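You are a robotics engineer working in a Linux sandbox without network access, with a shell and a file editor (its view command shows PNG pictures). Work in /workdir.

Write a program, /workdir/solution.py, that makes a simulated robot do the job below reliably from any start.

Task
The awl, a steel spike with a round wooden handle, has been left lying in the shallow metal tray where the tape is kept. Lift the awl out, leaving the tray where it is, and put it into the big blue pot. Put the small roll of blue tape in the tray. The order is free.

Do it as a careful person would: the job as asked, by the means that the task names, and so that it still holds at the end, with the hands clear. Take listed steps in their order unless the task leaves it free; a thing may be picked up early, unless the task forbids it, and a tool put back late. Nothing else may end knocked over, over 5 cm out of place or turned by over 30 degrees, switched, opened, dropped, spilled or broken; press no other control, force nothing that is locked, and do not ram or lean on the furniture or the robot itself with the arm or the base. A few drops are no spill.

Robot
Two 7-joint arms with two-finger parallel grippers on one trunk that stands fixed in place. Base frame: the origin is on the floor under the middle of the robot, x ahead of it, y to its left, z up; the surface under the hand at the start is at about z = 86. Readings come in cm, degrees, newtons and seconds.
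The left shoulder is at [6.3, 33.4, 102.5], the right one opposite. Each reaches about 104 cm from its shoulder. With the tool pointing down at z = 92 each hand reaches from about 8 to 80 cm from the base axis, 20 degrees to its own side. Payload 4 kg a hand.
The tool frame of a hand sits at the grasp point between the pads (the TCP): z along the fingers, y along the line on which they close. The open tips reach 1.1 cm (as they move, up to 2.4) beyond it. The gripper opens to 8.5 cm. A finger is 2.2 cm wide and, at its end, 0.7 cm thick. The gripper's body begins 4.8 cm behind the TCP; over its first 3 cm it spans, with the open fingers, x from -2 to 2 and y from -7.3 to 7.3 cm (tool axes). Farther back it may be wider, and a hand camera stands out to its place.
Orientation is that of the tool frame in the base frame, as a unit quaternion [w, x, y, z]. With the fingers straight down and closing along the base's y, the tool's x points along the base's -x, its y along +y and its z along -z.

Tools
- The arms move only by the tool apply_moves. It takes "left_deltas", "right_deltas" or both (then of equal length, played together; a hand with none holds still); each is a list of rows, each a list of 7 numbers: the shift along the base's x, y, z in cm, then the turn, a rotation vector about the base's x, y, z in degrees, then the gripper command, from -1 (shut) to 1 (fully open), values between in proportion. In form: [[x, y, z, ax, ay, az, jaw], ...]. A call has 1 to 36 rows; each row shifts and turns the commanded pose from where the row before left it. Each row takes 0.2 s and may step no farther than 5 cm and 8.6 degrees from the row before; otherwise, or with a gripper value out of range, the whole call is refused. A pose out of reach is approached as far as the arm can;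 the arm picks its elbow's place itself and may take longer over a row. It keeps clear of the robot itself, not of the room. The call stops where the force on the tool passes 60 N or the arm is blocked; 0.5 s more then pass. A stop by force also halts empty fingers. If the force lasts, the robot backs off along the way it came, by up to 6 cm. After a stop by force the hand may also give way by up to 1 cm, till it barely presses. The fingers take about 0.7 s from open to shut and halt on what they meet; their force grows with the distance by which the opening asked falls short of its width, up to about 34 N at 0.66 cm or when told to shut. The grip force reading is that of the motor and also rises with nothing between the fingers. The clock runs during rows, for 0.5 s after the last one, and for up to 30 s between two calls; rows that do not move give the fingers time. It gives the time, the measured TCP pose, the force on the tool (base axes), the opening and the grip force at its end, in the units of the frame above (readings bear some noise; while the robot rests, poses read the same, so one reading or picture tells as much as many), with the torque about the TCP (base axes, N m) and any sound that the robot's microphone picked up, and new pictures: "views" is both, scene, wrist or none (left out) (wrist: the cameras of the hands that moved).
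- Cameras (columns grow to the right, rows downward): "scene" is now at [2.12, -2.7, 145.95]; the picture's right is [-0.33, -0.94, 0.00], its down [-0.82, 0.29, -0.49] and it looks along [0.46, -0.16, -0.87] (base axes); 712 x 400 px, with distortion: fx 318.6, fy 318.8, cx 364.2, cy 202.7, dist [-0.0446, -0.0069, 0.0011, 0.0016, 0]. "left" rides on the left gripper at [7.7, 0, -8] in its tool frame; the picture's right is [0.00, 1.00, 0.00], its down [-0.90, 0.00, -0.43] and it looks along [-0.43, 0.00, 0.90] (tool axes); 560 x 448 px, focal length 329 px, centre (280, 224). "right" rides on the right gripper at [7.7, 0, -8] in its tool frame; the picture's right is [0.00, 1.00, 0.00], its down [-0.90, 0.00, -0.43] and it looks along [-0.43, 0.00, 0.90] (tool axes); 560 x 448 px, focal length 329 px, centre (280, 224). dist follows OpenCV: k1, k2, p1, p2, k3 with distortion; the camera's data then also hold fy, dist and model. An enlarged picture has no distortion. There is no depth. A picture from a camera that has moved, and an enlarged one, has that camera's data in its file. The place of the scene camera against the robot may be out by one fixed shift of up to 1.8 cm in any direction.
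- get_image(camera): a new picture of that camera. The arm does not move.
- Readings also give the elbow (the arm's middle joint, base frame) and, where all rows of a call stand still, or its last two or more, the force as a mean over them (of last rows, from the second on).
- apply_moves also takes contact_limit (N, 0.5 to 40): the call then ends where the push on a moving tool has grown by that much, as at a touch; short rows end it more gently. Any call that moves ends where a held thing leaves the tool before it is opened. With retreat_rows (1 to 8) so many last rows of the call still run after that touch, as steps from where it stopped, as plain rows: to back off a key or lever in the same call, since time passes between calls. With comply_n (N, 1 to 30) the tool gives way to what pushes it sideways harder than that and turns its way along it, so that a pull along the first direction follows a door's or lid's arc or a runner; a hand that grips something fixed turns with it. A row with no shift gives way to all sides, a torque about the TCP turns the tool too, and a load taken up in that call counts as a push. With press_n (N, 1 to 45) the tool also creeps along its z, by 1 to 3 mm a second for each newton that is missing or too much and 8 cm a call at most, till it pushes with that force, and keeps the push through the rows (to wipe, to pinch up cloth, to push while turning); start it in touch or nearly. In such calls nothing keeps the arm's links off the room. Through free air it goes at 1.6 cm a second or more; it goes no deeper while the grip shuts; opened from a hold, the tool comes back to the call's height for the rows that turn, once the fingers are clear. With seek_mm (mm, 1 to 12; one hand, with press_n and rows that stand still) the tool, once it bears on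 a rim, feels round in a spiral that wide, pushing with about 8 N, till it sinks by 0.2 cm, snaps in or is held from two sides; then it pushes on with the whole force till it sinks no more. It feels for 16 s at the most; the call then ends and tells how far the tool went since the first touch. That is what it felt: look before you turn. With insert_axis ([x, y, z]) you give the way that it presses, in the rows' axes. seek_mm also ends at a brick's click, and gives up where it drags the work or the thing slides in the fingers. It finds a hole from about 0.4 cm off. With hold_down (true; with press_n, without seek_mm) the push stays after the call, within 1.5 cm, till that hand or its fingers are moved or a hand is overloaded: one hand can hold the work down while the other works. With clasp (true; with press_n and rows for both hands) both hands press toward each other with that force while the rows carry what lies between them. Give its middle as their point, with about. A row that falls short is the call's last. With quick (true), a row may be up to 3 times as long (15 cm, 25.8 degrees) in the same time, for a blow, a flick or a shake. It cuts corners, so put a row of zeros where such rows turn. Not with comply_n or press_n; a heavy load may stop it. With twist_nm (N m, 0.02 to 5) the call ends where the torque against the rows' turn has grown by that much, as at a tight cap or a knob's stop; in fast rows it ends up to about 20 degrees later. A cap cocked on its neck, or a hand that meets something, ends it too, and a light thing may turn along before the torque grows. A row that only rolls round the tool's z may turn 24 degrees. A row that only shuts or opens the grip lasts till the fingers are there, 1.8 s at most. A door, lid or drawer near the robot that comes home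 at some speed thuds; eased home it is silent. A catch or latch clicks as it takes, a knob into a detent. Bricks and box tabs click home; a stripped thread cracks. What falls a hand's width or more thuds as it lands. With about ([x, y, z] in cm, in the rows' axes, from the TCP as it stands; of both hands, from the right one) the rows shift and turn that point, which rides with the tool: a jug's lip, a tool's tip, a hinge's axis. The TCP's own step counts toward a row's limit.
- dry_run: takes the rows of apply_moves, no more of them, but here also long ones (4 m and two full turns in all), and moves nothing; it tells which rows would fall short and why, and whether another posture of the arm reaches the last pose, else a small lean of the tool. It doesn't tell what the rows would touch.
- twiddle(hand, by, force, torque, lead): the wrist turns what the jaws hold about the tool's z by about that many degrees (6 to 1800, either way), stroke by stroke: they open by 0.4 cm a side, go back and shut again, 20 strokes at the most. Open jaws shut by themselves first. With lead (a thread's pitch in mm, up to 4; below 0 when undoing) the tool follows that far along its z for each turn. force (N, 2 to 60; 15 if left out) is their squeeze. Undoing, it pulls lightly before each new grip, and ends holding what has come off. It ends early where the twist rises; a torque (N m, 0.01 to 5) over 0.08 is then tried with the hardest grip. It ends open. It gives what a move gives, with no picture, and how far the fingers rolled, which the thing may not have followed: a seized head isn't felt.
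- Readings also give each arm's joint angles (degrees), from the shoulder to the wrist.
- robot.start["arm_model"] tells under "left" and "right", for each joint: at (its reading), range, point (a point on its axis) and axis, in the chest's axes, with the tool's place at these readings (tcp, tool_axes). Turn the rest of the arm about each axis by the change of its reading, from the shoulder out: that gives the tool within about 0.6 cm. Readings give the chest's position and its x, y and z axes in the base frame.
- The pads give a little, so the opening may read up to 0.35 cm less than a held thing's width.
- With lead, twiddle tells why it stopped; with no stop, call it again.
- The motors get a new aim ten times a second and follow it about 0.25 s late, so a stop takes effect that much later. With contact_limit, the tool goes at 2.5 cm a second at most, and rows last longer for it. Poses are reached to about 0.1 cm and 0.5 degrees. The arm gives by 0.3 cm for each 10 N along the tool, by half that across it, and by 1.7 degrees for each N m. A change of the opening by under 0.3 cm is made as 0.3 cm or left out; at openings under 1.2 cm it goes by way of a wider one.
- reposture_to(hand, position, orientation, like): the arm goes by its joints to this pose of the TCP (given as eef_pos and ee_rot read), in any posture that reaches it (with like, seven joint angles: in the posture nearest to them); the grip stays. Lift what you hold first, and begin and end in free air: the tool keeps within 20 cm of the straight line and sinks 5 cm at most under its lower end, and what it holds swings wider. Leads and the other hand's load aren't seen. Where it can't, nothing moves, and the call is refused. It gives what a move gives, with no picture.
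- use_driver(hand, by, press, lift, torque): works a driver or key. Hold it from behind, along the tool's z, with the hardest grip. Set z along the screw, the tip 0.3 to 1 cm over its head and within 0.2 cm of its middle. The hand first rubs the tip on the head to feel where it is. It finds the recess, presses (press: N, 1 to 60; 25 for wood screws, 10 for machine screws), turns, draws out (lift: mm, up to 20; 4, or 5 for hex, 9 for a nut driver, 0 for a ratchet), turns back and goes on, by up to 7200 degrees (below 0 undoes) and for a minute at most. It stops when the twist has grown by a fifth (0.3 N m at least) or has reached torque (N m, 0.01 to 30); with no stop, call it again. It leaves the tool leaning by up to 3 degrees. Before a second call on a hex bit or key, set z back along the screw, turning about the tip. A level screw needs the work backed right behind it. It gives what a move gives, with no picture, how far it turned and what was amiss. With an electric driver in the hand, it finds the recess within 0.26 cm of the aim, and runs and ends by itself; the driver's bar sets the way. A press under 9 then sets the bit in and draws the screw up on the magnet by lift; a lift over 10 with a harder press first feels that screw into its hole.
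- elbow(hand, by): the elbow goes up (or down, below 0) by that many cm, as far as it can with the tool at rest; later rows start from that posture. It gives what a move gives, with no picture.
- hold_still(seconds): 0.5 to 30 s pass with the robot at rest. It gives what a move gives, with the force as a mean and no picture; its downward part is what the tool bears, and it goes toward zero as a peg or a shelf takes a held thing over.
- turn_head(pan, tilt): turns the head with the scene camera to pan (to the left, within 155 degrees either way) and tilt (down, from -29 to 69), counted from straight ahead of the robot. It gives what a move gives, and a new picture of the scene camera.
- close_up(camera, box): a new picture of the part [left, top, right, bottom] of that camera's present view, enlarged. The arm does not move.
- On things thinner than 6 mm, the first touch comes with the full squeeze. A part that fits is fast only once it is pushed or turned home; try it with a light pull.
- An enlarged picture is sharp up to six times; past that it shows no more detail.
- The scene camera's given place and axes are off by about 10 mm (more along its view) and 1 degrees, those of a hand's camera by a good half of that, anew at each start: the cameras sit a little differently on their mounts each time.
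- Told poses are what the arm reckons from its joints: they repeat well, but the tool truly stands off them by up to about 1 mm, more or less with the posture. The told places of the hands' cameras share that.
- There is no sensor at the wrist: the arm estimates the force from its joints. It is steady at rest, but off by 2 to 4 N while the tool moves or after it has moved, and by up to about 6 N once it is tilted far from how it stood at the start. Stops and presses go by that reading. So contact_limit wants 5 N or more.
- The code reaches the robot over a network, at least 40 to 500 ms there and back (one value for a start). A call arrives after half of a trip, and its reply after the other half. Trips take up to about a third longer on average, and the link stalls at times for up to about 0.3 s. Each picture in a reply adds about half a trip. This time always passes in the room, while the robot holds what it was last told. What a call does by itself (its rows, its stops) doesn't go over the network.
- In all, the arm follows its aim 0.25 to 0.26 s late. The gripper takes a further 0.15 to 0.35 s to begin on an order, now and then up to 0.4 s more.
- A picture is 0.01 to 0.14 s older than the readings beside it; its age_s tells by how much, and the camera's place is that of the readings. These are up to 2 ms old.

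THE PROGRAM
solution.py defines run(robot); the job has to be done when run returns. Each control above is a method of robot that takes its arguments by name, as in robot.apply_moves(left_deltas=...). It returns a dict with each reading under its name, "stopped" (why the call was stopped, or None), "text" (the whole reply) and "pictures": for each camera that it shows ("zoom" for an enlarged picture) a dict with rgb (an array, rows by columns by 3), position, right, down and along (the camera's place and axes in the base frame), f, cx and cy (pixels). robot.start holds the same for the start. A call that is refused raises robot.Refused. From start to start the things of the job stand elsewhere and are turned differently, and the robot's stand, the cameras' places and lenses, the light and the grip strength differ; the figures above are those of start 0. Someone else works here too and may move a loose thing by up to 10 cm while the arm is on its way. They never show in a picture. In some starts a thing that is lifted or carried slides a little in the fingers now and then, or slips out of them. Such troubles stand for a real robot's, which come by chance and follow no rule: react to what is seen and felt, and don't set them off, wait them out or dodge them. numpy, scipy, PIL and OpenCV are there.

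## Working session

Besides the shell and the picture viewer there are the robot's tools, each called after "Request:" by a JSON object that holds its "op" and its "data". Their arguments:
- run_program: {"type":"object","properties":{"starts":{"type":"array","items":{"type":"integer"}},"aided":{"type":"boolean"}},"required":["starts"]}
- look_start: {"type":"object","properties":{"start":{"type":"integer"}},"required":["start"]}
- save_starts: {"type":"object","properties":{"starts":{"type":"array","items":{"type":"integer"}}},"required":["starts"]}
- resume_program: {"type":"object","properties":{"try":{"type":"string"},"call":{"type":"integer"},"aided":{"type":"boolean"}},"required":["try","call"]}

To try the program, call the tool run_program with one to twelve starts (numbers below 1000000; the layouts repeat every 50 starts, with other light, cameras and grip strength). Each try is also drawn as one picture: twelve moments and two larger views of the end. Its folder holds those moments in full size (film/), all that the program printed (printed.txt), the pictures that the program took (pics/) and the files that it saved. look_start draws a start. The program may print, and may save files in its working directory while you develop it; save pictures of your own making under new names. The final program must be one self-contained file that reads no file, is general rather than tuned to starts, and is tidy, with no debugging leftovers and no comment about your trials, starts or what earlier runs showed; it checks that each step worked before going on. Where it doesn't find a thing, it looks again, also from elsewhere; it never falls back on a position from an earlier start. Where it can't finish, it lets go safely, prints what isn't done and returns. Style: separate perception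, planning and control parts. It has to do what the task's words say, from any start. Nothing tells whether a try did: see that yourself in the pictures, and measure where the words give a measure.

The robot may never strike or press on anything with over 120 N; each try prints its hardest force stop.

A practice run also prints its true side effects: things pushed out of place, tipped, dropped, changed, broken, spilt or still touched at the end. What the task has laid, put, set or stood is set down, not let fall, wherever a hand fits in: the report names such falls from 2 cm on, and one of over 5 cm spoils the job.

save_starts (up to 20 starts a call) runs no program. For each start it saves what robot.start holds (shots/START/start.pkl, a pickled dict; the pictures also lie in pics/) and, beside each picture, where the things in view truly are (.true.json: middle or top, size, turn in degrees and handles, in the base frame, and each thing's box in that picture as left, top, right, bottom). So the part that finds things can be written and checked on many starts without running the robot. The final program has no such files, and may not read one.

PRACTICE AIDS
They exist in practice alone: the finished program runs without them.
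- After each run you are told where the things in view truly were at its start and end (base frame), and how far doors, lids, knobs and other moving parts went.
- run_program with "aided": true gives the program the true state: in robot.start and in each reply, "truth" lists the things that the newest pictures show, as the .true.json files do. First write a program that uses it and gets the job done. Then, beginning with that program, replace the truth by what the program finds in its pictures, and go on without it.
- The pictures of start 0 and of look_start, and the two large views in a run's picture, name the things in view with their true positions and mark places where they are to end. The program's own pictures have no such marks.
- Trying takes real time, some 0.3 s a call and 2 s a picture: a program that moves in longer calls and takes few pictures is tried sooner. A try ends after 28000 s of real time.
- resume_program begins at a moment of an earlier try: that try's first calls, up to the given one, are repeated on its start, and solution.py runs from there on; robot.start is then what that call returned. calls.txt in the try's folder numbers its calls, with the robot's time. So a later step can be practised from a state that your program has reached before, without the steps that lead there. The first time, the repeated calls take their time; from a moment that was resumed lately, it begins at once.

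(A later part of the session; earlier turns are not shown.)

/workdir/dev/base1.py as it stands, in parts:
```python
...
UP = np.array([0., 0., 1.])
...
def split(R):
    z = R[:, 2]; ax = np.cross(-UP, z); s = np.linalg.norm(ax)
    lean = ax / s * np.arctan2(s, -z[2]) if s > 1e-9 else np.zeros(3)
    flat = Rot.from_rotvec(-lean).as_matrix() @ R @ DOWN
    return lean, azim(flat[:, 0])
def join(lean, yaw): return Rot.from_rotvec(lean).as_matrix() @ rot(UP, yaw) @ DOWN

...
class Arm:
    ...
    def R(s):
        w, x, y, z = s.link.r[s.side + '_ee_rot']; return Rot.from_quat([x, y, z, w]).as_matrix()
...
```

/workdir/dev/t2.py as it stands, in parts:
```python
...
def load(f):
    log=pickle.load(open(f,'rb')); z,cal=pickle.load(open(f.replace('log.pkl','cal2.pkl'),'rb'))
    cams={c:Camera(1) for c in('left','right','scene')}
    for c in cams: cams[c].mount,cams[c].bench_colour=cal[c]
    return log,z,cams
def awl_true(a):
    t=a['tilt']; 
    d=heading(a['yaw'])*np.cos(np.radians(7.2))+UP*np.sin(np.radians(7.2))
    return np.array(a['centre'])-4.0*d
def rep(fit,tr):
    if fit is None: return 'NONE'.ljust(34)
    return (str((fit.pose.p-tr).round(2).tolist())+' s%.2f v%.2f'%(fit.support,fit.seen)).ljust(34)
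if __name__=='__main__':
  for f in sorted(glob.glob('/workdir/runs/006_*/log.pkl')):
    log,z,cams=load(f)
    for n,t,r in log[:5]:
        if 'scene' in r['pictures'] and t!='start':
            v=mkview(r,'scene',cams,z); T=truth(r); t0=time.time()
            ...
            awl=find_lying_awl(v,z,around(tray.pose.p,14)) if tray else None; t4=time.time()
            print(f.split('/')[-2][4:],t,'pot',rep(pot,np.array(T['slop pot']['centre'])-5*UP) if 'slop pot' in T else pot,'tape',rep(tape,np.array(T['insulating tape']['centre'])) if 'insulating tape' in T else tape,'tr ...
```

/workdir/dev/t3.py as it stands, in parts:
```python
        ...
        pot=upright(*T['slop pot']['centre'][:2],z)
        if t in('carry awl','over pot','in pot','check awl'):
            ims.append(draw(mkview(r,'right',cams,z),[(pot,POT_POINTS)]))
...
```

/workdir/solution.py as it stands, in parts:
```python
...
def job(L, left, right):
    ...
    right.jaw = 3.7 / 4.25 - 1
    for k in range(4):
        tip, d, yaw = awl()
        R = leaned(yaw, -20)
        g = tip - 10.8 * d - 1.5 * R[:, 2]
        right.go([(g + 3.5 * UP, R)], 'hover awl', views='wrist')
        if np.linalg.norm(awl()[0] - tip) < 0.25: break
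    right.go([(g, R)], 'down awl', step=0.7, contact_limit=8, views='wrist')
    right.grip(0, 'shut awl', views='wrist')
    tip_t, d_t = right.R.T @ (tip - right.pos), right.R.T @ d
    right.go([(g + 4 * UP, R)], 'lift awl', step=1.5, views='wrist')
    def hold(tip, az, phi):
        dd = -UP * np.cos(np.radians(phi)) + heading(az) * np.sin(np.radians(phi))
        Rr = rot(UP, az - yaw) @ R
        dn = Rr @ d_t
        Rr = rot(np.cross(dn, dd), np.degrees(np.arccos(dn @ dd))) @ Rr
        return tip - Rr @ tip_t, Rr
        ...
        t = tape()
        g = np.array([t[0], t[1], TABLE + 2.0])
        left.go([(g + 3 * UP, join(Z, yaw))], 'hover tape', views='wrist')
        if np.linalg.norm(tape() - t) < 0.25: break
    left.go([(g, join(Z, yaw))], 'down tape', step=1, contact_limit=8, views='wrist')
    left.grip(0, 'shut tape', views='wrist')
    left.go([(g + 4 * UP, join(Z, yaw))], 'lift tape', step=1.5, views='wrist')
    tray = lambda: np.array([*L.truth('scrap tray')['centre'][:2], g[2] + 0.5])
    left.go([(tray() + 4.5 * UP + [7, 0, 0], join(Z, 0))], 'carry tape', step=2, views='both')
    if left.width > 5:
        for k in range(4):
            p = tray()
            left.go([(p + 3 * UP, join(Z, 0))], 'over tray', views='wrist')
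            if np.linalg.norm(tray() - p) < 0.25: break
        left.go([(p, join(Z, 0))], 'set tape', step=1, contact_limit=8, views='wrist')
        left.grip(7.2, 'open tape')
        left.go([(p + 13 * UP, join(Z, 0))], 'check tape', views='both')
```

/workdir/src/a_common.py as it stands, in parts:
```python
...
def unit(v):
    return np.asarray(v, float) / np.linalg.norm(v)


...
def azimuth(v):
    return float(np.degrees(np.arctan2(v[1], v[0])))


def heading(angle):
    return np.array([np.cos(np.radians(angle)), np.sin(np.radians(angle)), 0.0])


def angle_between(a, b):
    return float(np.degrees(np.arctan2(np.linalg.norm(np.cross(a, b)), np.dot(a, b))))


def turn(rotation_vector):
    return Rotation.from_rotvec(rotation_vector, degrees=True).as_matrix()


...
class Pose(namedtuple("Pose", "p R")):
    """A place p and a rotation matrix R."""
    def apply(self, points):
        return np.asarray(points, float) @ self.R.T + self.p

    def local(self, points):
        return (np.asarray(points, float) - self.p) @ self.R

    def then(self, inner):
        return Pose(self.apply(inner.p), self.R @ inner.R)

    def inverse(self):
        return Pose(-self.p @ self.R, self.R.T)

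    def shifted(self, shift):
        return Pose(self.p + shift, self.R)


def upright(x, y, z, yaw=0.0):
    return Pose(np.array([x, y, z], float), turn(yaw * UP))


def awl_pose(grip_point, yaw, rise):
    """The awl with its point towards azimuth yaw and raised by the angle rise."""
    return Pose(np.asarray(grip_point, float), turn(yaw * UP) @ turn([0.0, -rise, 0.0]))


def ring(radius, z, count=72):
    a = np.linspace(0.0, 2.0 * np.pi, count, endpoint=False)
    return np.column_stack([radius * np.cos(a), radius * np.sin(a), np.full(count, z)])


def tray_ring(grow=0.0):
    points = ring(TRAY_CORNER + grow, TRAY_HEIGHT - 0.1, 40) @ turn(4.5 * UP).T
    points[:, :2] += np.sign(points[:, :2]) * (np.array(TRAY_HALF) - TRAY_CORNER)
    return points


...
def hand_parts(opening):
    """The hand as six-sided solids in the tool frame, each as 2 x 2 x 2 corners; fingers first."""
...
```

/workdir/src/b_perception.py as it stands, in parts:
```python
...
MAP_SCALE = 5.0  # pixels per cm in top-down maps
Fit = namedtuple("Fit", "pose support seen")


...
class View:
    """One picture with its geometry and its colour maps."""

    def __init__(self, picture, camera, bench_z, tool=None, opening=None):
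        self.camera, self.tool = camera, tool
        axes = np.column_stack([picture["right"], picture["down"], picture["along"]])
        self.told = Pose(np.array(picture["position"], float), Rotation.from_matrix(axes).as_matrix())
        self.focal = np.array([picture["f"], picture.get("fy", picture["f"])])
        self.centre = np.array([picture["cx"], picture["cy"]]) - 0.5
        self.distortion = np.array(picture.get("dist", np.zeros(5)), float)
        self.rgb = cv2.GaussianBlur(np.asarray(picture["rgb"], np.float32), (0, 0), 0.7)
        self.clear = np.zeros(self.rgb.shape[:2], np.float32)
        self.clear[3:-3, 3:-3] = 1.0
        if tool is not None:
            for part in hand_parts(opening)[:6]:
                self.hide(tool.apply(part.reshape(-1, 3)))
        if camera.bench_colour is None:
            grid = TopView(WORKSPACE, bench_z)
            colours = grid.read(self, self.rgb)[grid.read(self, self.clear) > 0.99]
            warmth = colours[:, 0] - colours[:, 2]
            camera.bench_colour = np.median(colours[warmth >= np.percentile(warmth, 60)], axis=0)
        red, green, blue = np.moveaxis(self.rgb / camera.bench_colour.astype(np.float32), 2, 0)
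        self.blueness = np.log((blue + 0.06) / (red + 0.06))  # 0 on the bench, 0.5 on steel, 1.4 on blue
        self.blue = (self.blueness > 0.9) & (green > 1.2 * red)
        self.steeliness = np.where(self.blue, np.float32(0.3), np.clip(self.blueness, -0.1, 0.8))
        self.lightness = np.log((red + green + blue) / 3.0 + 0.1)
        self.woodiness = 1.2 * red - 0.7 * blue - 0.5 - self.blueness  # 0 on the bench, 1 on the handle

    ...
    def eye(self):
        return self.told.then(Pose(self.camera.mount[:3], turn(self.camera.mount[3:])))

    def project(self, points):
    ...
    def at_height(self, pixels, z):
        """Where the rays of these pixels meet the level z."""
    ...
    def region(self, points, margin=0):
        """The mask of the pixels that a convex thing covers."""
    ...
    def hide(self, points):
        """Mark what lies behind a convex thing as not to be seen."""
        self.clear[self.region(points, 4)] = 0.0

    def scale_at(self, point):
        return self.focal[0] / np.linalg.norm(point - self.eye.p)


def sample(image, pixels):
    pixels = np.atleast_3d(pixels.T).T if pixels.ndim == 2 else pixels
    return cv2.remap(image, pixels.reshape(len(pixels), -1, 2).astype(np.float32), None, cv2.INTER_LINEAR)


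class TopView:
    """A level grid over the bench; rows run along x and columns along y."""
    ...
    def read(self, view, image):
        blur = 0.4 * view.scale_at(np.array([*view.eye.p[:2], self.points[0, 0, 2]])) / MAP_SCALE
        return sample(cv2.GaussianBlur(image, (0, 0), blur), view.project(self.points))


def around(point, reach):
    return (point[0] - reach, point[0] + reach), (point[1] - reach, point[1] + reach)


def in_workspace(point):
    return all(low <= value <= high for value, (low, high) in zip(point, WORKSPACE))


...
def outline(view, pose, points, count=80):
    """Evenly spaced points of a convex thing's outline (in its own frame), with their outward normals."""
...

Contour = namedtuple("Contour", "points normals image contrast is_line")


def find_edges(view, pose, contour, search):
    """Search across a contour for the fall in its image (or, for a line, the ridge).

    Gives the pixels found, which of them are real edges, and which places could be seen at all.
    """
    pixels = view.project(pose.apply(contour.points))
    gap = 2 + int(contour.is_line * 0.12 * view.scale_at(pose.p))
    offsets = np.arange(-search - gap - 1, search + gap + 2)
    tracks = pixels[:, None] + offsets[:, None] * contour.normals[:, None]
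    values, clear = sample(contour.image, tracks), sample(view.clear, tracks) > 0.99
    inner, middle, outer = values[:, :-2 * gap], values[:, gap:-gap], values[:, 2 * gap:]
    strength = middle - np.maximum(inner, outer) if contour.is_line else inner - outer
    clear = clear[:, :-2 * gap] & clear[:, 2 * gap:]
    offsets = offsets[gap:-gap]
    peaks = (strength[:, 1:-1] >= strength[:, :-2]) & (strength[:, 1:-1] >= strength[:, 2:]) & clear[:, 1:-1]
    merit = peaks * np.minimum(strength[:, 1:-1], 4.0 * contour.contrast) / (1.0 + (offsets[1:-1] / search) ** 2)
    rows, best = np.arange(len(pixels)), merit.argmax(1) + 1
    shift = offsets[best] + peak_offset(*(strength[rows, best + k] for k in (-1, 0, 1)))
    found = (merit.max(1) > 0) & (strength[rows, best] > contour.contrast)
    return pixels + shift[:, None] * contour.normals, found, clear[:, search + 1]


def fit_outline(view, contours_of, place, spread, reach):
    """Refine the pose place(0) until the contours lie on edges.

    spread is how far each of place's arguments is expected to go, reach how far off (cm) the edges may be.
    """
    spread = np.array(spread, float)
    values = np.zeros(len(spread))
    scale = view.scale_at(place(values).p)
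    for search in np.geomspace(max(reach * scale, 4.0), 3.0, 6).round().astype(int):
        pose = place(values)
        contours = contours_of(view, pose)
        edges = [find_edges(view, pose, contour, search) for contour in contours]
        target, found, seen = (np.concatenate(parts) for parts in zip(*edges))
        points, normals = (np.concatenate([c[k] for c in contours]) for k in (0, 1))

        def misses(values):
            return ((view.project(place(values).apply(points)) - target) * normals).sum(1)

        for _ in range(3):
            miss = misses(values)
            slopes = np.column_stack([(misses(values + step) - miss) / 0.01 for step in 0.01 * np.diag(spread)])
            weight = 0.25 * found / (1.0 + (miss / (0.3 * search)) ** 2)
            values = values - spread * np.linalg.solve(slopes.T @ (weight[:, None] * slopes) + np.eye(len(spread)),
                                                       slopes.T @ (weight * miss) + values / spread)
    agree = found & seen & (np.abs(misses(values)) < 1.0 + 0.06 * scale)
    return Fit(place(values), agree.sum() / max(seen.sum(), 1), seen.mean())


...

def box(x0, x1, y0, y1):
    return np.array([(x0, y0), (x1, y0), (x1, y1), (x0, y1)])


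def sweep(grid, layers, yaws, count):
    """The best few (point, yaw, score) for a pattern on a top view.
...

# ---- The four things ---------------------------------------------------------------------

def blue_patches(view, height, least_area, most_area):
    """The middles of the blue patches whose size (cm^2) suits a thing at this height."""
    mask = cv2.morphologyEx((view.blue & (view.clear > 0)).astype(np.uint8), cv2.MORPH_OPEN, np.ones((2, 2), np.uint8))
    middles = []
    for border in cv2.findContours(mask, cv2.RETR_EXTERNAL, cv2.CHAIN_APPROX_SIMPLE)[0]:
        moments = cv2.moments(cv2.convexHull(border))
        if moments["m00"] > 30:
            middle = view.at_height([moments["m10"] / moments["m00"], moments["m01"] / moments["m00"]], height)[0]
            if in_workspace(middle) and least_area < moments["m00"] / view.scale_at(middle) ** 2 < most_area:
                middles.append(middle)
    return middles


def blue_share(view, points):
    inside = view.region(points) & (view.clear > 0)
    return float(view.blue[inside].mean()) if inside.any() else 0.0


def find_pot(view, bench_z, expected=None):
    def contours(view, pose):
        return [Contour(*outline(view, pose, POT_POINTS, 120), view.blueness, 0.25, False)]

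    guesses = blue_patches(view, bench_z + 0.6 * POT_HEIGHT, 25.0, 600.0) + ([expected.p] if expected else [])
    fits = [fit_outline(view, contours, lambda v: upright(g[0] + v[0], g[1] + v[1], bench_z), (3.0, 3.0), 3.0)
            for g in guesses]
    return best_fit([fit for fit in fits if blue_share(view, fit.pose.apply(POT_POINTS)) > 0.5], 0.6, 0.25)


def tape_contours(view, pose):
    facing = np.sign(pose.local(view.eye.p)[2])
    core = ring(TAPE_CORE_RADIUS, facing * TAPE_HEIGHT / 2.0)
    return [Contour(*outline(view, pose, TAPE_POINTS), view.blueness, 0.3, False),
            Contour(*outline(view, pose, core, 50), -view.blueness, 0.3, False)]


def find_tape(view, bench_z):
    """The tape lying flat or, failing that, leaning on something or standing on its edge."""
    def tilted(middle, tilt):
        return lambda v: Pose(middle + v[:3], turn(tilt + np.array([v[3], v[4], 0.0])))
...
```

View /workdir/dev/t.png

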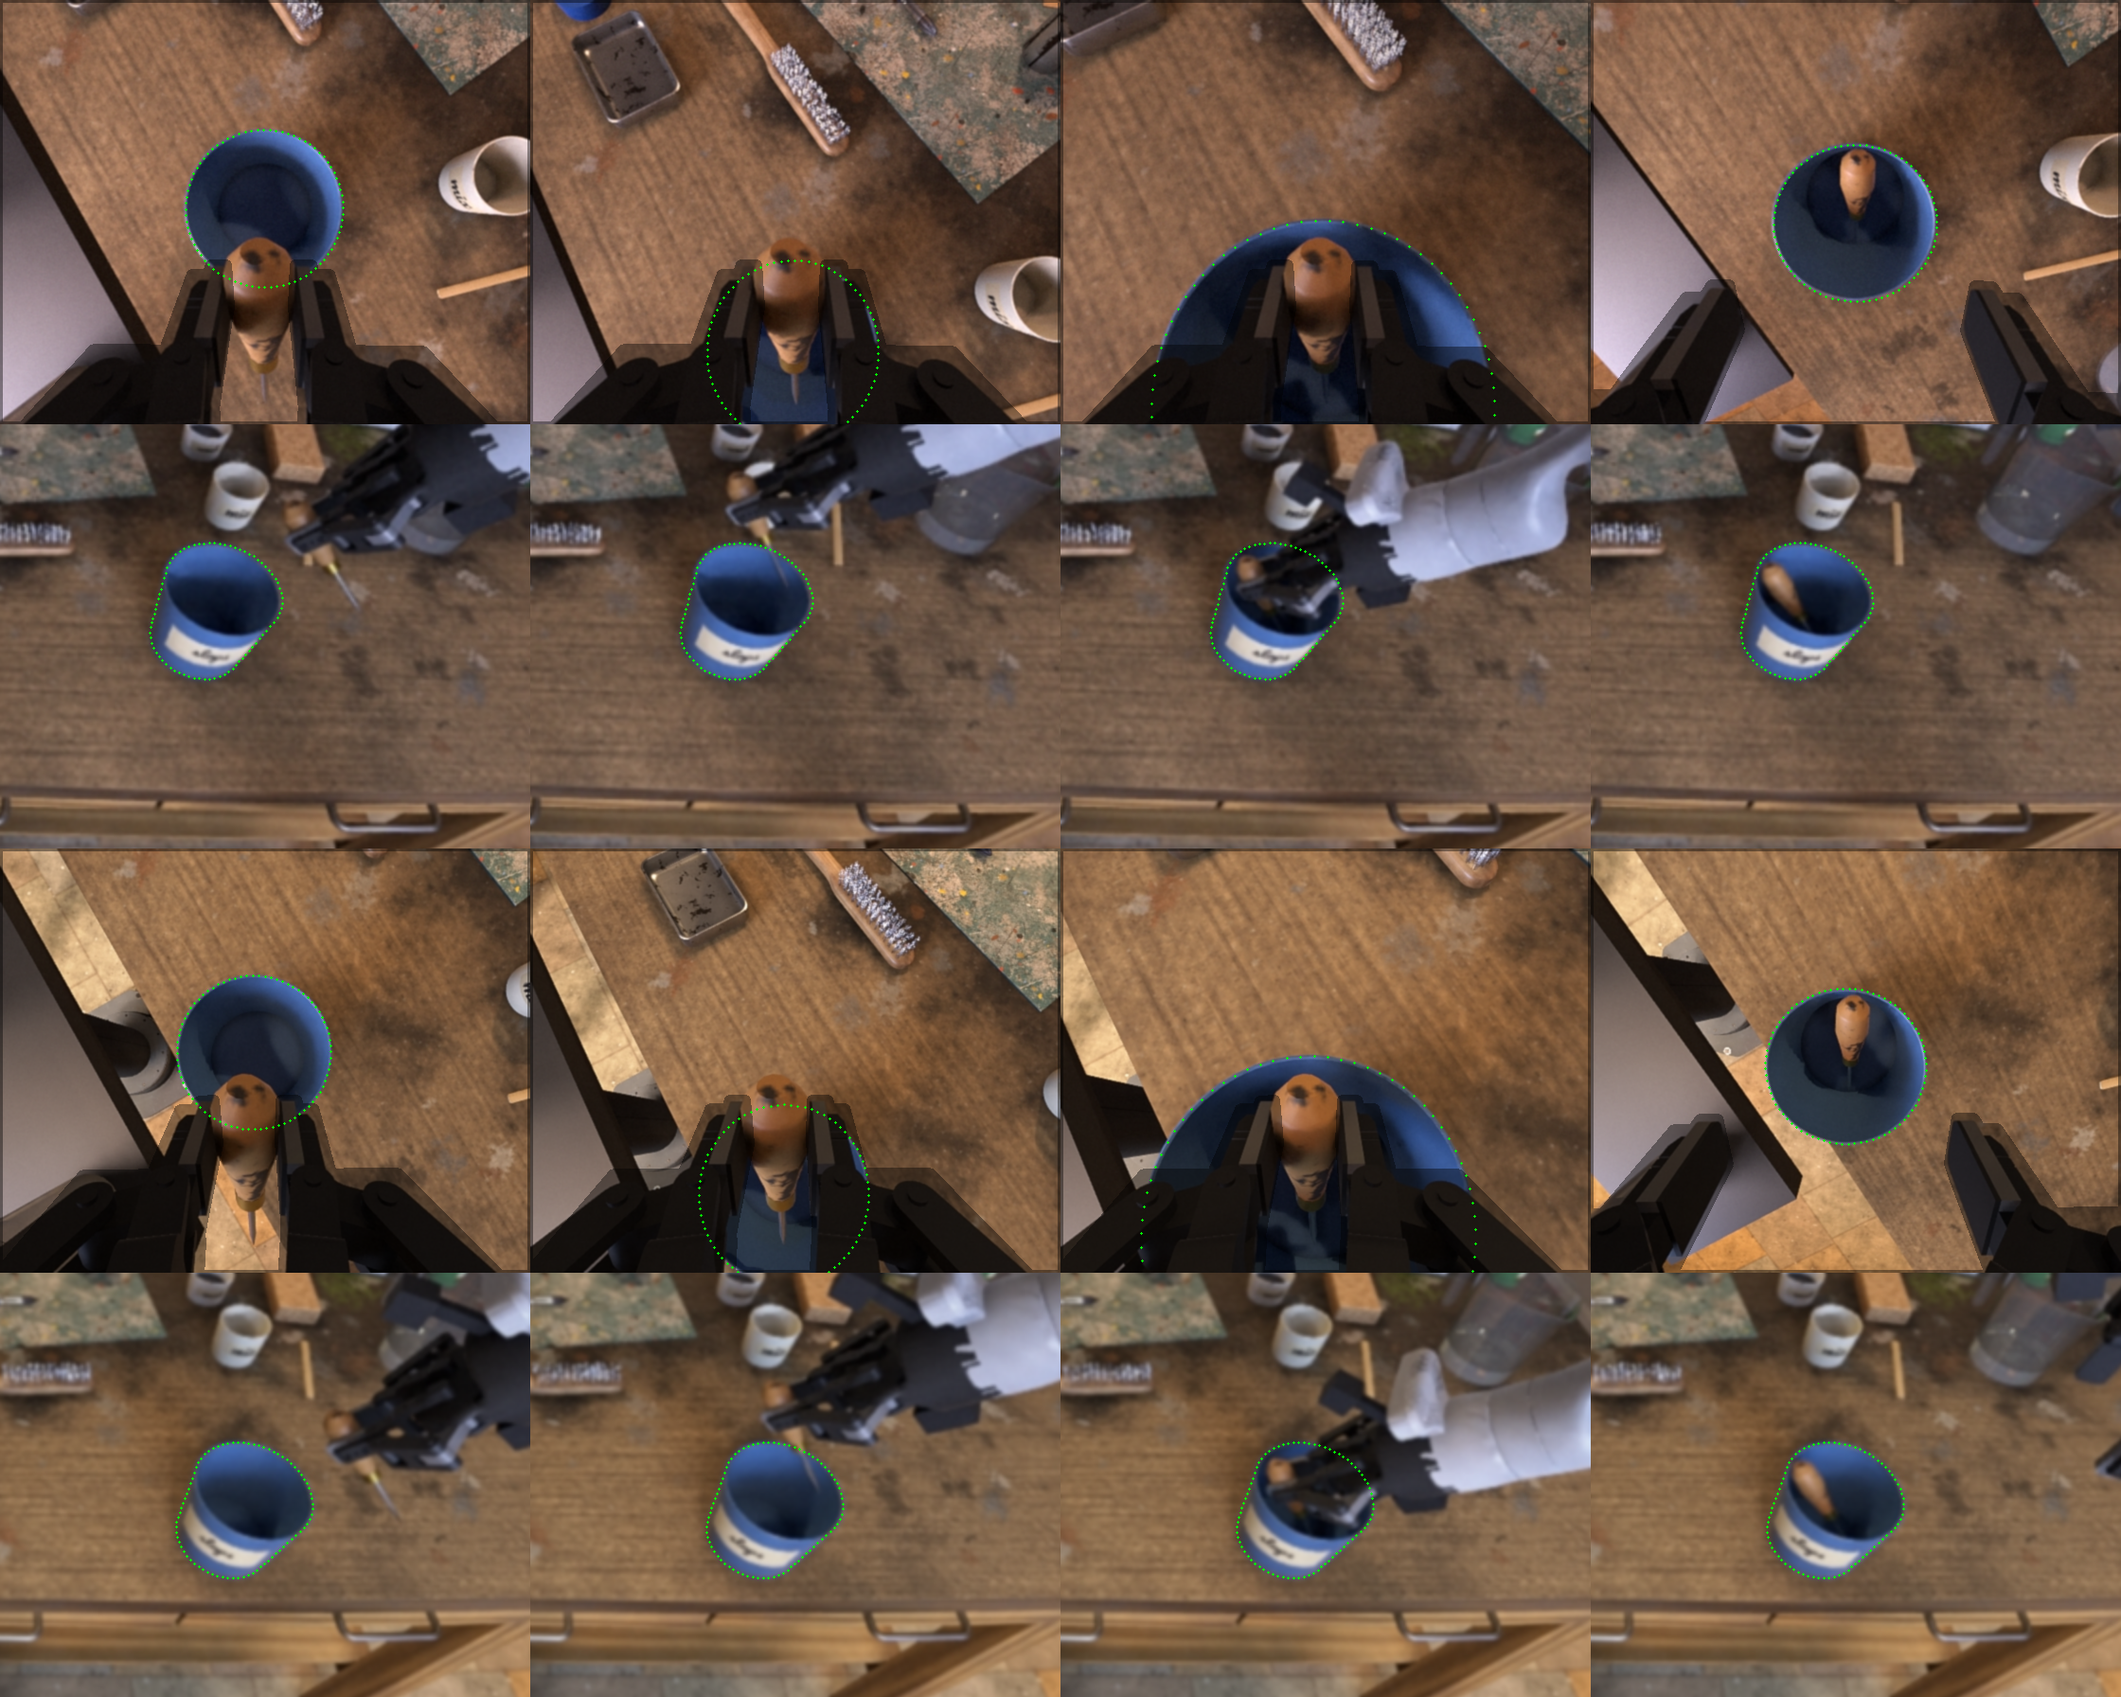

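```bash
cd /workdir && cp -r src src_v0 && python3 - <<'E'
p='/workdir/src/b_perception.py'; s=open(p).read()
a=s.index('def fit_outline('); b=s.index('def box(x0')
s=s[:a]+'''def fit_outline(views, contours_of, place, spread, reach):
    """Refine the pose place(0) until its contours lie on edges in all the views that show it.

    spread is how far each of place's arguments is expected to go, reach how far off (cm) the edges may be.
    """
    spread = np.array(spread, float)
    values = np.zeros(len(spread))
    views = [view for view in views if view.faces(place(values).p)]
    if not views:
        return Fit(place(values), 0.0, 0.0)

    def misses(values):
        pose = place(values)
        return np.concatenate([((e.view.project(pose.apply(e.contour.points)) - e.pixels) * e.contour.normals).sum(1)
                               for e in edges])

    def per_point(value_of):
        return np.concatenate([np.broadcast_to(value_of(e), len(e.pixels)) for e in edges])

    for share in (1.0, 0.7, 0.45, 0.25, 0.12, 0.0):
        pose = place(values)
        edges = [find_edges(view, pose, contour, share * reach) for view in views for contour in contours_of(view, pose)]
        found, search = per_point(lambda e: e.found), per_point(lambda e: e.search)
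        for _ in range(3):
            miss = misses(values)
            slopes = np.column_stack([(misses(values + step) - miss) / 0.01 for step in 0.01 * np.diag(spread)])
            weight = 0.25 * found / (1.0 + (miss / (0.3 * search)) ** 2)
            values = values - spread * np.linalg.solve(slopes.T @ (weight[:, None] * slopes) + np.eye(len(spread)),
                                                       slopes.T @ (weight * miss) + values / spread)
    seen = per_point(lambda e: e.seen)
    agree = found & seen & (np.abs(misses(values)) < per_point(lambda e: 1.2 + 0.06 * e.view.scale_at(pose.p)))
    best_seen = max(seen[per_point(lambda e: e.view is view)].mean() for view in views)
    return Fit(place(values), agree.sum() / max(seen.sum(), 1), best_seen)


def best_fit(fits, support, seen):
    fits = [fit for fit in fits if fit.support >= support and fit.seen >= seen and in_workspace(fit.pose.p)]
    return max(fits, key=lambda fit: fit.support * fit.seen ** 0.25, default=None)


'''+s[b:]
a=s.index('Contour = namedtuple'); b=s.index('    offsets = np.arange(-search')
s=s[:a]+'''def find_edges(view, pose, contour, reach):
    """Search across a contour for the fall in its image or, if it is a line, for the ridge."""
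    pixels = view.project(pose.apply(contour.points))
    scale = min(view.scale_at(pose.p), 60.0)
    search, gap = max(3, round(reach * scale)), 2 + int(contour.is_line * 0.12 * scale)
'''+s[b:]
s=s.replace('''    return pixels + shift[:, None] * contour.normals, found, clear[:, search + 1]''','''    return Edges(view, contour, search, pixels + shift[:, None] * contour.normals, found, clear[:, search + 1])''')
s=s.replace('''Fit = namedtuple("Fit", "pose support seen")
''','''Contour = namedtuple("Contour", "points normals image contrast is_line")
Edges = namedtuple("Edges", "view contour search pixels found seen")
Fit = namedtuple("Fit", "pose support seen")  # seen: the share of the outline in view; support: of that, on edges
''')
s=s.replace('''    def __init__(self, picture, camera, bench_z, tool=None, opening=None):
        self.camera, self.tool = camera, tool
''','''    def __init__(self, picture, camera, bench_z, screens):
        self.camera = camera
''')
s=s.replace('''        if tool is not None:
            for part in hand_parts(opening)[:6]:
                self.hide(tool.apply(part.reshape(-1, 3)))
''','''        for corners in screens:
            self.hide(corners)
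''')
s=s.replace('''    """One picture with its geometry and its colour maps."""''','''    """One picture with its geometry and its colour maps; screens are the robot's parts that block the view."""''')
s=s.replace('''    def scale_at(self, point):''','''    def faces(self, point):
        x, y, depth = self.eye.local(point)
        return depth > 4.0 and bool(np.all(np.abs([x, y]) < depth * self.centre / self.focal + 4.0))

    def scale_at(self, point):''')
s=s.replace('''    pixels = np.atleast_3d(pixels.T).T if pixels.ndim == 2 else pixels
    return cv2.remap(image, pixels.reshape(len(pixels), -1, 2).astype(np.float32), None, cv2.INTER_LINEAR)''','''    return cv2.remap(image, pixels.astype(np.float32), None, cv2.INTER_LINEAR)''')
s=s.replace("self.woodiness = 1.2 * red - 0.7 * blue - 0.5 - self.blueness  # 0 on the bench, 1 on the handle","self.woodiness = 1.2 * red - 0.7 * blue - 0.5 - np.minimum(self.blueness, 0.9)  # 1 on the handle")
a=s.index('# ---- The four things')
s=s[:a]+'''# ---- The four things ---------------------------------------------------------------------

def blue_patches(views, height, least_area, most_area):
    """The middles of the blue patches whose size (cm^2) suits a thing at this height."""
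    middles = []
    for view in views:
        mask = cv2.morphologyEx((view.blue & (view.clear > 0)).astype(np.uint8), cv2.MORPH_OPEN, np.ones((2, 2)))
        for border in cv2.findContours(mask, cv2.RETR_EXTERNAL, cv2.CHAIN_APPROX_SIMPLE)[0]:
            moments = cv2.moments(cv2.convexHull(border))
            if moments["m00"] > 30:
                middle = view.at_height(np.array([moments["m10"], moments["m01"]]) / moments["m00"], height)[0]
                if in_workspace(middle) and least_area < moments["m00"] / view.scale_at(middle) ** 2 < most_area:
                    middles.append((view, middle))
    return middles


def is_blue(views, points, share):
    masks = [(view, view.region(points) & (view.clear > 0)) for view in views if view.faces(points.mean(0))]
    return sum(view.blue[mask].sum() for view, mask in masks) > share * sum(mask.sum() for _, mask in masks)


def pot_contours(view, pose):
    return [Contour(*outline(view, pose, POT_POINTS, 120), view.blueness, 0.25, False)]


def find_pot(views, bench_z, expected):
    guesses = [middle for _, middle in blue_patches(views, bench_z + 0.6 * POT_HEIGHT, 25.0, 600.0)]
    fits = [fit_outline(views, pot_contours, lambda v: upright(*(guess[:2] + v), bench_z), (3.0, 3.0), 3.0)
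            for guess in guesses + ([expected.p] if expected else [])]
    return best_fit([fit for fit in fits if is_blue(views, fit.pose.apply(POT_POINTS), 0.5)], 0.6, 0.25)


def wood_in_pot(view, pot):
    """The area (cm^2) of wood that shows in the pot's mouth."""
    mouth = pot.apply(ring(POT_RADIUS - 0.6, POT_HEIGHT))
    if not view.faces(mouth.mean(0)):
        return 0.0
    wood = view.region(mouth) & (view.clear > 0) & (view.blueness < 0.35)
    return wood.sum() / view.scale_at(mouth.mean(0)) ** 2


def tape_contours(view, pose):
    facing = 1.0 if pose.local(view.eye.p)[2] > 0 else -1.0
    core = ring(TAPE_CORE_RADIUS, facing * TAPE_HEIGHT / 2.0)
    return [Contour(*outline(view, pose, TAPE_POINTS), view.blueness, 0.3, False),
            Contour(*outline(view, pose, core, 50), -view.blueness, 0.3, False)]


def refit_tape(views, pose, spread, reach):
    """The tape's pose near the given one; spread is three shifts and two tilts in its own frame."""
    fit = fit_outline(views, tape_contours, lambda v: pose.then(Pose(v[:3], turn([v[3], v[4], 0.0]))), spread, reach)
    return fit if is_blue(views, fit.pose.apply(TAPE_POINTS), 0.35) else fit._replace(support=0.0)


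def find_tape(views, bench_z, expected):
    """The tape lying flat or, failing that, leaning on something or standing on its edge."""
    patches = blue_patches(views, bench_z + TAPE_HEIGHT / 2.0, 8.0, 110.0)
    guesses = [upright(*middle) for _, middle in patches] + ([expected] if expected else [])
    fits = [refit_tape(views, guess, (2.0, 2.0, 0.4, 4.0, 4.0), 1.5) for guess in guesses]
    if not best_fit(fits, 0.8, 0.45):
        for (view, middle), tilt, side in product(patches, (30.0, 85.0), range(0, 360, 60)):
            centre = view.at_height(view.project(middle), bench_z + 1.0 + 2.2 * np.sin(np.radians(tilt)))[0]
            fits.append(refit_tape(views, Pose(centre, turn(tilt * heading(side))), (2, 2, 1, 15, 15), 1.2))
    return best_fit(fits, 0.7, 0.45)


def tray_contours(view, pose):
    """The rim as a light line, and as the border of the steel where it hides the outer wall."""
    points, normals = outline(view, pose, tray_ring(), 100)
    wall = ((view.project(pose.apply(points * [0.96, 0.95, 0.0])) - view.project(pose.apply(points))) * normals).sum(1)
    bare = wall <= max(2.0, wall.min())
    return [Contour(points[bare], normals[bare], view.steeliness, 0.1, False),
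            Contour(*outline(view, pose, tray_ring(-0.12), 70), view.lightness, 0.06, True)]


def tray_candidates(view, bench_z, bounds):
    grid = TopView(bounds, bench_z + TRAY_HEIGHT)
    steel = grid.read(view, np.minimum(view.steeliness, 0.45) * view.clear)
    a, b = TRAY_HALF
    sides = [(box(1 - a, a - 1, b - 0.6, b), box(1 - a, a - 1, b + 0.8, b + 1.6)),
             (box(a - 0.6, a, 1 - b, b - 1), box(a + 0.8, a + 1.6, 1 - b, b - 1))]
    layers = [(steel, sign * inner, sign * outer, 0.3) for inner, outer in sides for sign in (1, -1)]
    hits = sweep(grid, layers, np.arange(0.0, 180.0, 7.5), 3)
    return [upright(*point[:2], bench_z, yaw) for point, yaw, score in hits if score > 0.02]


def find_tray(views, bench_z, expected):
    def refit(pose):
        return fit_outline(views, tray_contours, lambda v: pose.then(upright(v[0], v[1], 0.0, v[2])), (1, 1, 5), 0.5)

    near = expected and best_fit([refit(expected)], 0.62, 0.4)
    bounds = around(expected.p, 22.0) if expected else WORKSPACE
    return near or best_fit([refit(pose) for view in views for pose in tray_candidates(view, bench_z, bounds)], 0.55, 0.5)


def awl_contours(view, pose):
    along = np.diff(view.project(pose.apply(SPIKE_POINTS[[0, -1]])), axis=0)[0] + 1e-6
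    across = np.tile(unit([along[1], -along[0]]), (len(SPIKE_POINTS), 1))
    return [Contour(*outline(view, pose, HANDLE_POINTS, 70), view.woodiness, 0.15, False),
            Contour(SPIKE_POINTS, across, view.blueness, 0.06, True)]


def refit_awl(views, pose, spread, reach):
    """The awl's pose near the given one; spread is three shifts in its own frame, then yaw and rise."""
    return fit_outline(views, awl_contours, lambda v: pose.then(awl_pose(v[:3], v[3], v[4])), spread, reach)


def awl_candidates(view, bench_z, bounds):
    """Places that look like a wooden handle with a steel spike."""
    grid = TopView(bounds, bench_z + AWL_RADIUS + 0.3)
    handle = [(x, r) for x, r in AWL_HANDLE] + [(x, -r) for x, r in AWL_HANDLE[::-1]]
    wood = grid.read(view, np.clip(view.woodiness, -0.3, 0.8) * view.clear)
    steel = grid.read(view, np.clip(view.blueness, -0.2, 0.7) * view.clear)
    ridge = cv2.dilate(cv2.morphologyEx(steel, cv2.MORPH_TOPHAT, np.ones((5, 5))), np.ones((3, 3)))
    spike = (AWL_FERRULE + 1.0, AWL_POINT - 0.5)
    layers = [(wood, handle, box(AWL_BUTT - 1.0, AWL_FERRULE + 1.5, -2.0, 2.0), 0.5),
              (ridge, box(*spike, -0.25, 0.25), box(*spike, -1.4, 1.4), 0.1)]
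    hits = sweep(grid, layers, np.arange(0.0, 360.0, 6.0), 3)
    return [awl_pose(point, yaw, 2.0) for point, yaw, score in hits if score > 0.15]


def find_awl(views, bench_z, expected):
    """The awl lying in the tray or on the bench."""
    def refit(pose):
        return refit_awl(views, pose, (1.0, 1.0, 0.4, 6.0, 8.0), 0.6)

    near = expected and best_fit([refit(expected)], 0.75, 0.6)
    return near or best_fit([refit(pose) for view in views for pose in awl_candidates(view, bench_z, WORKSPACE)], 0.6, 0.6)


def find_in_hand(views, name, expected):
    """The pose of a held thing, which may have slid or pivoted between the pads."""
    if name == "awl":
        def refit(pose):
            return refit_awl(views, pose, (1.0, 0.15, 0.6, 1.5, 10.0), 0.6)
    else:
        def refit(pose):
            return refit_tape(views, pose, (1.0, 0.15, 0.6, 2.0, 10.0), 0.8)
    return best_fit([refit(expected)], 0.75, 0.4) or best_fit(
        [refit(expected.then(Pose(np.array([slide, 0.0, 0.0]), turn([0.0, pivot, 0.0]))))
         for slide, pivot in product((-1.2, 0.0, 1.2), (-30.0, -15.0, 0.0, 15.0, 30.0))], 0.55, 0.4)


class World:
    """Where the things of the job were last seen."""

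    FINDERS = {"pot": find_pot, "tray": find_tray, "tape": find_tape, "awl": find_awl}

    def __init__(self, bench_z):
        self.bench_z = bench_z
        self.poses = dict.fromkeys(self.FINDERS)

    def observe(self, name, views):
        fit = self.FINDERS[name](views, self.bench_z, self.poses[name])
        if fit:
            self.poses[name] = fit.pose
        return fit is not None

    def sees_awl_in_pot(self, views):
        return self.observe("pot", views) and max(wood_in_pot(view, self.poses["pot"]) for view in views) > 2.0

    def over_tray(self, points, grow=0.0):
        return np.all(np.abs(self.poses["tray"].local(points)[..., :2]) < np.array(TRAY_HALF) + grow, axis=-1)

    def tape_lies_in_tray(self):
        tape = self.poses["tape"]
        flat = abs(tape.R[2, 2]) > np.cos(np.radians(10.0))
        return bool(flat and self.over_tray(tape.p, 0.3 - TAPE_RADIUS)
                    and tape.p[2] < self.bench_z + TRAY_FLOOR + TAPE_HEIGHT / 2.0 + 0.7)
'''
open(p,'w').write(s)
E
cat > dev/lib.py <<'E'
import pickle,glob,numpy as np,cv2,time,sys
for _f in sorted(glob.glob('/workdir/src/[a-e]_*.py')): exec(compile(open(_f).read(),_f,'exec'))
def tool_of(r,side):
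    w,x,y,z=r[side+'_ee_rot']; return Pose(np.array(r[side+'_eef_pos'],float),Rotation.from_quat([x,y,z,w]).as_matrix())
def mkview(r,c,cams,z=86.0):
    parts=lambda s,n:[tool_of(r,s).apply(p.reshape(-1,3)) for p in hand_parts(r[s+'_gripper_width'])[:n]]
    return View(r['pictures'][c],cams[c],z,parts('left',10)+parts('right',10) if c=='scene' else parts(c,6))
def truth(r): return {t['name']:t for t in r.get('truth',[]) if 'centre' in t}
def draw(view,items,zoom=1):
    im=np.clip(view.rgb*(0.6+0.4*view.clear[...,None]),0,255).astype('u1')[...,::-1].copy()
    if zoom!=1: im=cv2.resize(im,None,fx=zoom,fy=zoom)
    for pose,pts in items:
        P,_=outline(view,pose,pts)
        for u in view.project(pose.apply(P)): cv2.circle(im,tuple(np.round((u+.5)*zoom-.5).astype(int)),1,(0,255,0),-1)
        if pts is HANDLE_POINTS:
            for u in view.project(pose.apply(SPIKE_POINTS[::3])): cv2.circle(im,tuple(np.round((u+.5)*zoom-.5).astype(int)),1,(0,0,255),-1)
    return im
def tile(ims,nc,out='/workdir/dev/t.png'):
    h=max(i.shape[0] for i in ims); w=max(i.shape[1] for i in ims); M=np.zeros((h*((len(ims)+nc-1)//nc),w*nc,3),'u1')
    for k,i in enumerate(ims): M[k//nc*h:k//nc*h+i.shape[0],k%nc*w:k%nc*w+i.shape[1]]=i
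    cv2.imwrite(out,M)
E
cd dev; cat > t5.py <<'E'
from t2 import *
rng=np.random.default_rng(0)
def ang(f): d=f.pose.R[:,0]; return ' yaw %.1f rise %.1f'%(azimuth(d),np.degrees(np.arcsin(d[2]))) if f else ''
out={}
def P(k,s): out.setdefault(k,[]).append(s)
for f in sorted(glob.glob('/workdir/runs/006_*/log.pkl')):
    log,z,cams=load(f); S=f.split('/')[-2][9:]; T={}
    held=None
    if S in('5','8','11','1'): continue
    for n,t,r in log:
        T.update(truth(r))
        if not r.get('pictures'): continue
        vs=[mkview(r,c,cams,z) for c in r['pictures']]
        tr=upright(*T['scrap tray']['centre'][:2],z,T['scrap tray']['yaw']); aw=awl_pose(awl_true(T['awl']),T['awl']['yaw'],7.2)
        pot=upright(*T['slop pot']['centre'][:2],z); tape=np.array(T['insulating tape']['centre'])
        jit=lambda p,s: p.shifted(np.r_[rng.normal(0,s,2),0])
        tool=tool_of(r,'right')
        if t=='shut awl': held=tool.inverse().then(aw)
        if t in('carry awl','over pot','in pot'):
            e=tool.then(held); t0=time.time(); a=find_in_hand(vs,'awl',e.then(awl_pose([rng.normal(0,.6),0,0.1],0,rng.normal(0,12))))
            s=S+' awl '+rep(a,e.p)+(' tip '+str((a.pose.apply([AWL_POINT,0,0])-e.apply([AWL_POINT,0,0])).round(2)) if a else '')+' %.1fs'%(time.time()-t0)
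            for v in vs: v.hide(e.apply(HANDLE_POINTS))
            s+=' pot '+rep(find_pot(vs,z,jit(pot,0.5)),pot.p)
            P(t,s)
        if t in('check awl','park','check tape'): 
            t0=time.time(); a=find_awl(vs,z,None)
            P(t+str(n>5),S+' wood %.1f'%max(wood_in_pot(v,pot) for v in vs)+' awl '+rep(a,aw.p)+' %.1fs'%(time.time()-t0))
        if t=='check tape':
            a=find_tape(vs,z,None); P(t,S+' tape '+rep(a,tape)+(' tilt %.0f (%d)'%(angle_between(a.pose.R[:,2],UP),T['insulating tape']['tilt']) if a else '')+(' tray '+rep(find_tray(vs,z,jit(tr,0.3)),tr.p)))
        if t in('carry tape','over tray') and r['left_gripper_width']<7:
            a=find_in_hand(vs,'tape',upright(*tape).shifted([.5,0,.3]))
            for v in vs: v.hide(upright(*tape).apply(TAPE_POINTS))
            P(t,S+' tape '+rep(a,tape)+' tilt %.0f'%angle_between(a.pose.R[:,2],UP)+' tray '+rep(find_tray(vs,z,jit(tr,0.2)),tr.p))
for k,v in out.items(): print(k); print('\n'.join('  '+x for x in v))
E
python3 t5.py
```

```text
parkFalse
  2 wood 0.0 awl [0.06, 0.18, -0.06] s0.95 v1.00    1.2s
  3 wood 0.0 awl [0.07, 0.13, 0.07] s0.98 v1.00     1.2s
  4 wood 0.0 awl [-19.47, -57.49, 0.04] s0.63 v1.00 1.2s
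  6 wood 0.0 awl [0.06, 0.07, 0.0] s0.95 v1.00      1.2s
  7 wood 0.0 awl [-19.16, -16.9, 0.01] s0.62 v1.00  1.2s
  9 wood 0.0 awl [0.14, -0.03, -0.04] s0.90 v1.00   1.1s
carry awl
  2 awl [-0.07, -0.05, 0.23] s0.82 v0.65   tip [ 0.02  0.3  -0.17] 0.0s pot [-0.02, 0.06, 0.0] s0.95 v1.00    
  3 awl [-0.11, -0.15, 0.31] s0.82 v0.65   tip [ 0.06  0.12 -0.05] 0.3s pot [-0.03, 0.05, 0.0] s0.96 v1.00    
  4 awl [0.04, -0.04, 0.1] s0.81 v0.66     tip [ 0.06  0.37 -0.31] 0.0s pot [0.05, -0.08, 0.0] s0.91 v1.00    
  6 awl [-0.03, -0.05, 0.03] s0.83 v0.66   tip [-0.03  0.14 -0.17] 0.0s pot [0.01, -0.05, 0.0] s0.99 v1.00    
  7 awl [-0.09, -0.14, 0.16] s0.72 v0.65   tip [ 0.01  0.18 -0.21] 0.3s pot [0.05, 0.02, 0.0] s0.99 v1.00     
  9 awl [-0.03, -0.08, 0.23] s0.75 v0.66   tip [ 0.02  0.24 -0.11] 0.3s pot [-0.05, -0.05, 0.0] s0.95 v1.00   
over pot
  2 awl [-0.1, -0.11, -0.09] s0.59 v0.66   tip [ 0.04  0.13 -0.31] 0.3s pot [-0.05, 0.06, 0.0] s0.92 v0.92    
  3 awl [-0.12, -0.16, -0.45] s0.57 v0.67  tip [-0.08 -0.31 -0.36] 0.3s pot [-0.05, -0.03, 0.0] s0.93 v0.93   
  4 awl [0.02, -0.03, -0.25] s0.61 v0.66   tip [ 0.11  0.23 -0.47] 0.3s pot [0.02, 0.1, 0.0] s0.92 v0.93      
  6 awl [-0.0, -0.04, -0.23] s0.59 v0.66   tip [ 0.01  0.03 -0.29] 0.3s pot [-0.05, -0.03, 0.0] s0.96 v0.91   
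  7 awl NONE                               0.3s pot [0.01, 0.0, 0.0] s0.98 v0.88      
  9 awl NONE                               0.3s pot [-0.0, -0.12, 0.0] s0.90 v0.88    
in pot
  2 awl [-0.11, -0.03, -0.41] s0.68 v0.67  tip [-0.04  0.06 -0.5 ] 0.3s pot [-0.01, 0.07, 0.0] s0.88 v0.52    
  3 awl [-0.13, -0.17, -0.03] s0.65 v0.67  tip [ 0.05  0.03 -0.24] 0.3s pot [-0.01, 0.01, 0.0] s0.93 v0.53    
  4 awl [0.05, -0.03, -0.16] s0.63 v0.66   tip [ 0.1   0.29 -0.4 ] 0.3s pot [0.01, -0.07, 0.0] s0.91 v0.53    
  6 awl [0.04, 0.03, -0.06] s0.64 v0.67    tip [ 0.36  0.6  -0.57] 0.3s pot [0.04, 0.01, 0.0] s0.93 v0.51     
  7 awl [-0.08, -0.11, -0.39] s0.66 v0.69  tip [ 0.04  0.05 -0.55] 0.3s pot [0.01, 0.06, 0.0] s0.96 v0.49     
  9 awl [-0.01, -0.04, -0.65] s0.70 v0.69  tip [-0.11 -0.13 -0.54] 0.3s pot [-0.04, 0.01, 0.0] s0.86 v0.48    
check awlTrue
  2 wood 9.4 awl NONE                               1.1s
  3 wood 9.9 awl NONE                               1.2s
  4 wood 9.6 awl NONE                               1.2s
  6 wood 9.6 awl NONE                               1.2s
  7 wood 9.7 awl NONE                               1.2s
  9 wood 9.7 awl NONE                               1.1s
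parkTrue
  2 wood 15.2 awl NONE                               1.2s
  3 wood 14.7 awl NONE                               1.2s
  4 wood 14.7 awl [-23.0, -24.53, -3.07] s0.63 v1.00 1.2s
  6 wood 13.3 awl NONE                               1.2s
  7 wood 15.4 awl [-14.53, 13.32, -3.1] s0.60 v1.00  1.2s
  9 wood 13.3 awl NONE                               1.1s
carry tape
  2 tape [-0.03, 0.02, -0.02] s1.00 v0.82   tilt 1 tray [-0.13, 0.06, 0.0] s0.86 v0.93    
  3 tape [-0.03, 0.02, 0.2] s0.98 v0.79     tilt 1 tray [0.05, 0.04, 0.0] s0.83 v0.93     
  4 tape [0.11, -0.19, -0.05] s1.00 v0.81   tilt 1 tray [0.09, -0.03, 0.0] s0.77 v1.00    
  6 tape [-0.03, 0.07, 0.01] s1.00 v0.81    tilt 0 tray [-0.0, 0.04, 0.0] s0.85 v0.88     
  7 tape [0.04, 0.02, 0.06] s1.00 v0.81     tilt 1 tray [-0.02, 0.02, 0.0] s0.84 v0.93    
  9 tape [0.01, -0.06, 0.08] s1.00 v0.81    tilt 1 tray [0.03, -0.03, 0.0] s0.92 v0.81    
over tray
  2 tape [0.07, 0.01, -0.09] s1.00 v0.82    tilt 0 tray [-0.09, -0.02, 0.0] s0.76 v0.48   
  3 tape [-0.05, 0.02, 0.15] s0.99 v0.80    tilt 1 tray [-0.03, 0.0, 0.0] s0.88 v0.49     
  4 tape [0.17, -0.17, -0.05] s0.96 v0.81   tilt 1 tray [0.14, -0.15, 0.0] s0.70 v0.47    
  6 tape [-0.03, 0.04, 0.05] s1.00 v0.81    tilt 1 tray [-0.1, 0.1, 0.0] s1.00 v0.49      
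  7 tape [0.04, -0.01, 0.1] s1.00 v0.80     tilt 1 tray [0.01, 0.05, 0.0] s0.93 v0.49     
  9 tape [0.1, -0.05, 0.04] s1.00 v0.81     tilt 1 tray [0.05, -0.03, 0.0] s0.85 v0.48    
check tapeTrue
  2 wood 15.2 awl NONE                               2.4s
  3 wood 14.5 awl NONE                               2.4s
  4 wood 14.8 awl NONE                               2.5s
  6 wood 13.3 awl NONE                               2.3s
  7 wood 15.3 awl [-14.51, 13.29, -3.1] s0.65 v1.00  2.3s
  9 wood 13.3 awl NONE                               2.2s
check tape
  2 tape [-0.05, 0.03, 0.04] s0.88 v1.00    tilt 1 (0) tray [-0.14, 0.02, 0.0] s0.90 v1.00    
  3 tape [0.02, 0.01, 0.15] s0.89 v1.00     tilt 2 (0) tray [-0.06, 0.04, 0.0] s0.84 v1.00    
  4 tape [0.11, -0.07, -0.0] s0.83 v1.00    tilt 2 (0) tray [0.07, -0.06, 0.0] s0.91 v1.00    
  6 tape [0.05, 0.01, 0.01] s0.88 v1.00     tilt 3 (0) tray [-0.04, 0.06, 0.0] s0.90 v1.00    
  7 tape [0.07, 0.07, 0.07] s0.85 v1.00     tilt 1 (0) tray [0.0, 0.06, 0.0] s0.93 v1.00      
  9 tape [0.06, -0.1, 0.02] s0.94 v1.00     tilt 2 (0) tray [0.02, -0.02, 0.0] s0.84 v1.00    
```

```bash
cd /workdir/dev && cat >> lib.py <<'E'
def cm(a,lo,hi): return cv2.applyColorMap(np.clip((a-lo)/(hi-lo)*255,0,255).astype('u1'),cv2.COLORMAP_TURBO)
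def show_edges(v,pose,contours_of,size=400,span=9,maps=()):
    c=v.project(pose.apply([3,0,0]) if contours_of is awl_contours else pose.p); k=size/(2*span*v.scale_at(pose.p)); k=max(k,1.6)
    M=np.array([[k,0,size/2-k*c[0]],[0,k,size/2-k*c[1]]]); out=[]
    for base in [np.clip(v.rgb*(0.7+0.3*v.clear[...,None])*1.3,0,255).astype('u1')[...,::-1].copy()]+list(maps):
        im=cv2.warpAffine(base,M,(size,size))
        for con in contours_of(v,pose):
            e=find_edges(v,pose,con,0); u=v.project(pose.apply(con.points)); m=((u-e.pixels)*con.normals).sum(1)
            for p,f,s,mm in zip(u,e.found,e.seen,m):
                col=(128,128,128) if not s else (0,0,255) if not f else (0,255,0) if abs(mm)<1.2+0.06*v.scale_at(pose.p) else (0,255,255)
                cv2.circle(im,tuple(np.round(M@[*p,1]).astype(int)),1,col,-1)
        out.append(im)
    return out
E
cat > t3.py <<'E'
from t2 import *
ims=[]
for s in (2,7,9):
    log,z,cams=load(f'/workdir/runs/006_start{s}/log.pkl'); T={}
    for n,t,r in log:
        T.update(truth(r)); tool=tool_of(r,'right')
        if t=='shut awl': held=tool.inverse().then(awl_pose(awl_true(T['awl']),T['awl']['yaw'],7.2))
        if t=='over pot':
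            for c in r['pictures']:
                v=mkview(r,c,cams,z); ims+=show_edges(v,tool.then(held),awl_contours,maps=[cm(v.woodiness,-1.5,1.2)])
tile(ims,4)
E
python3 t3.py
```

```text
(no output)
```

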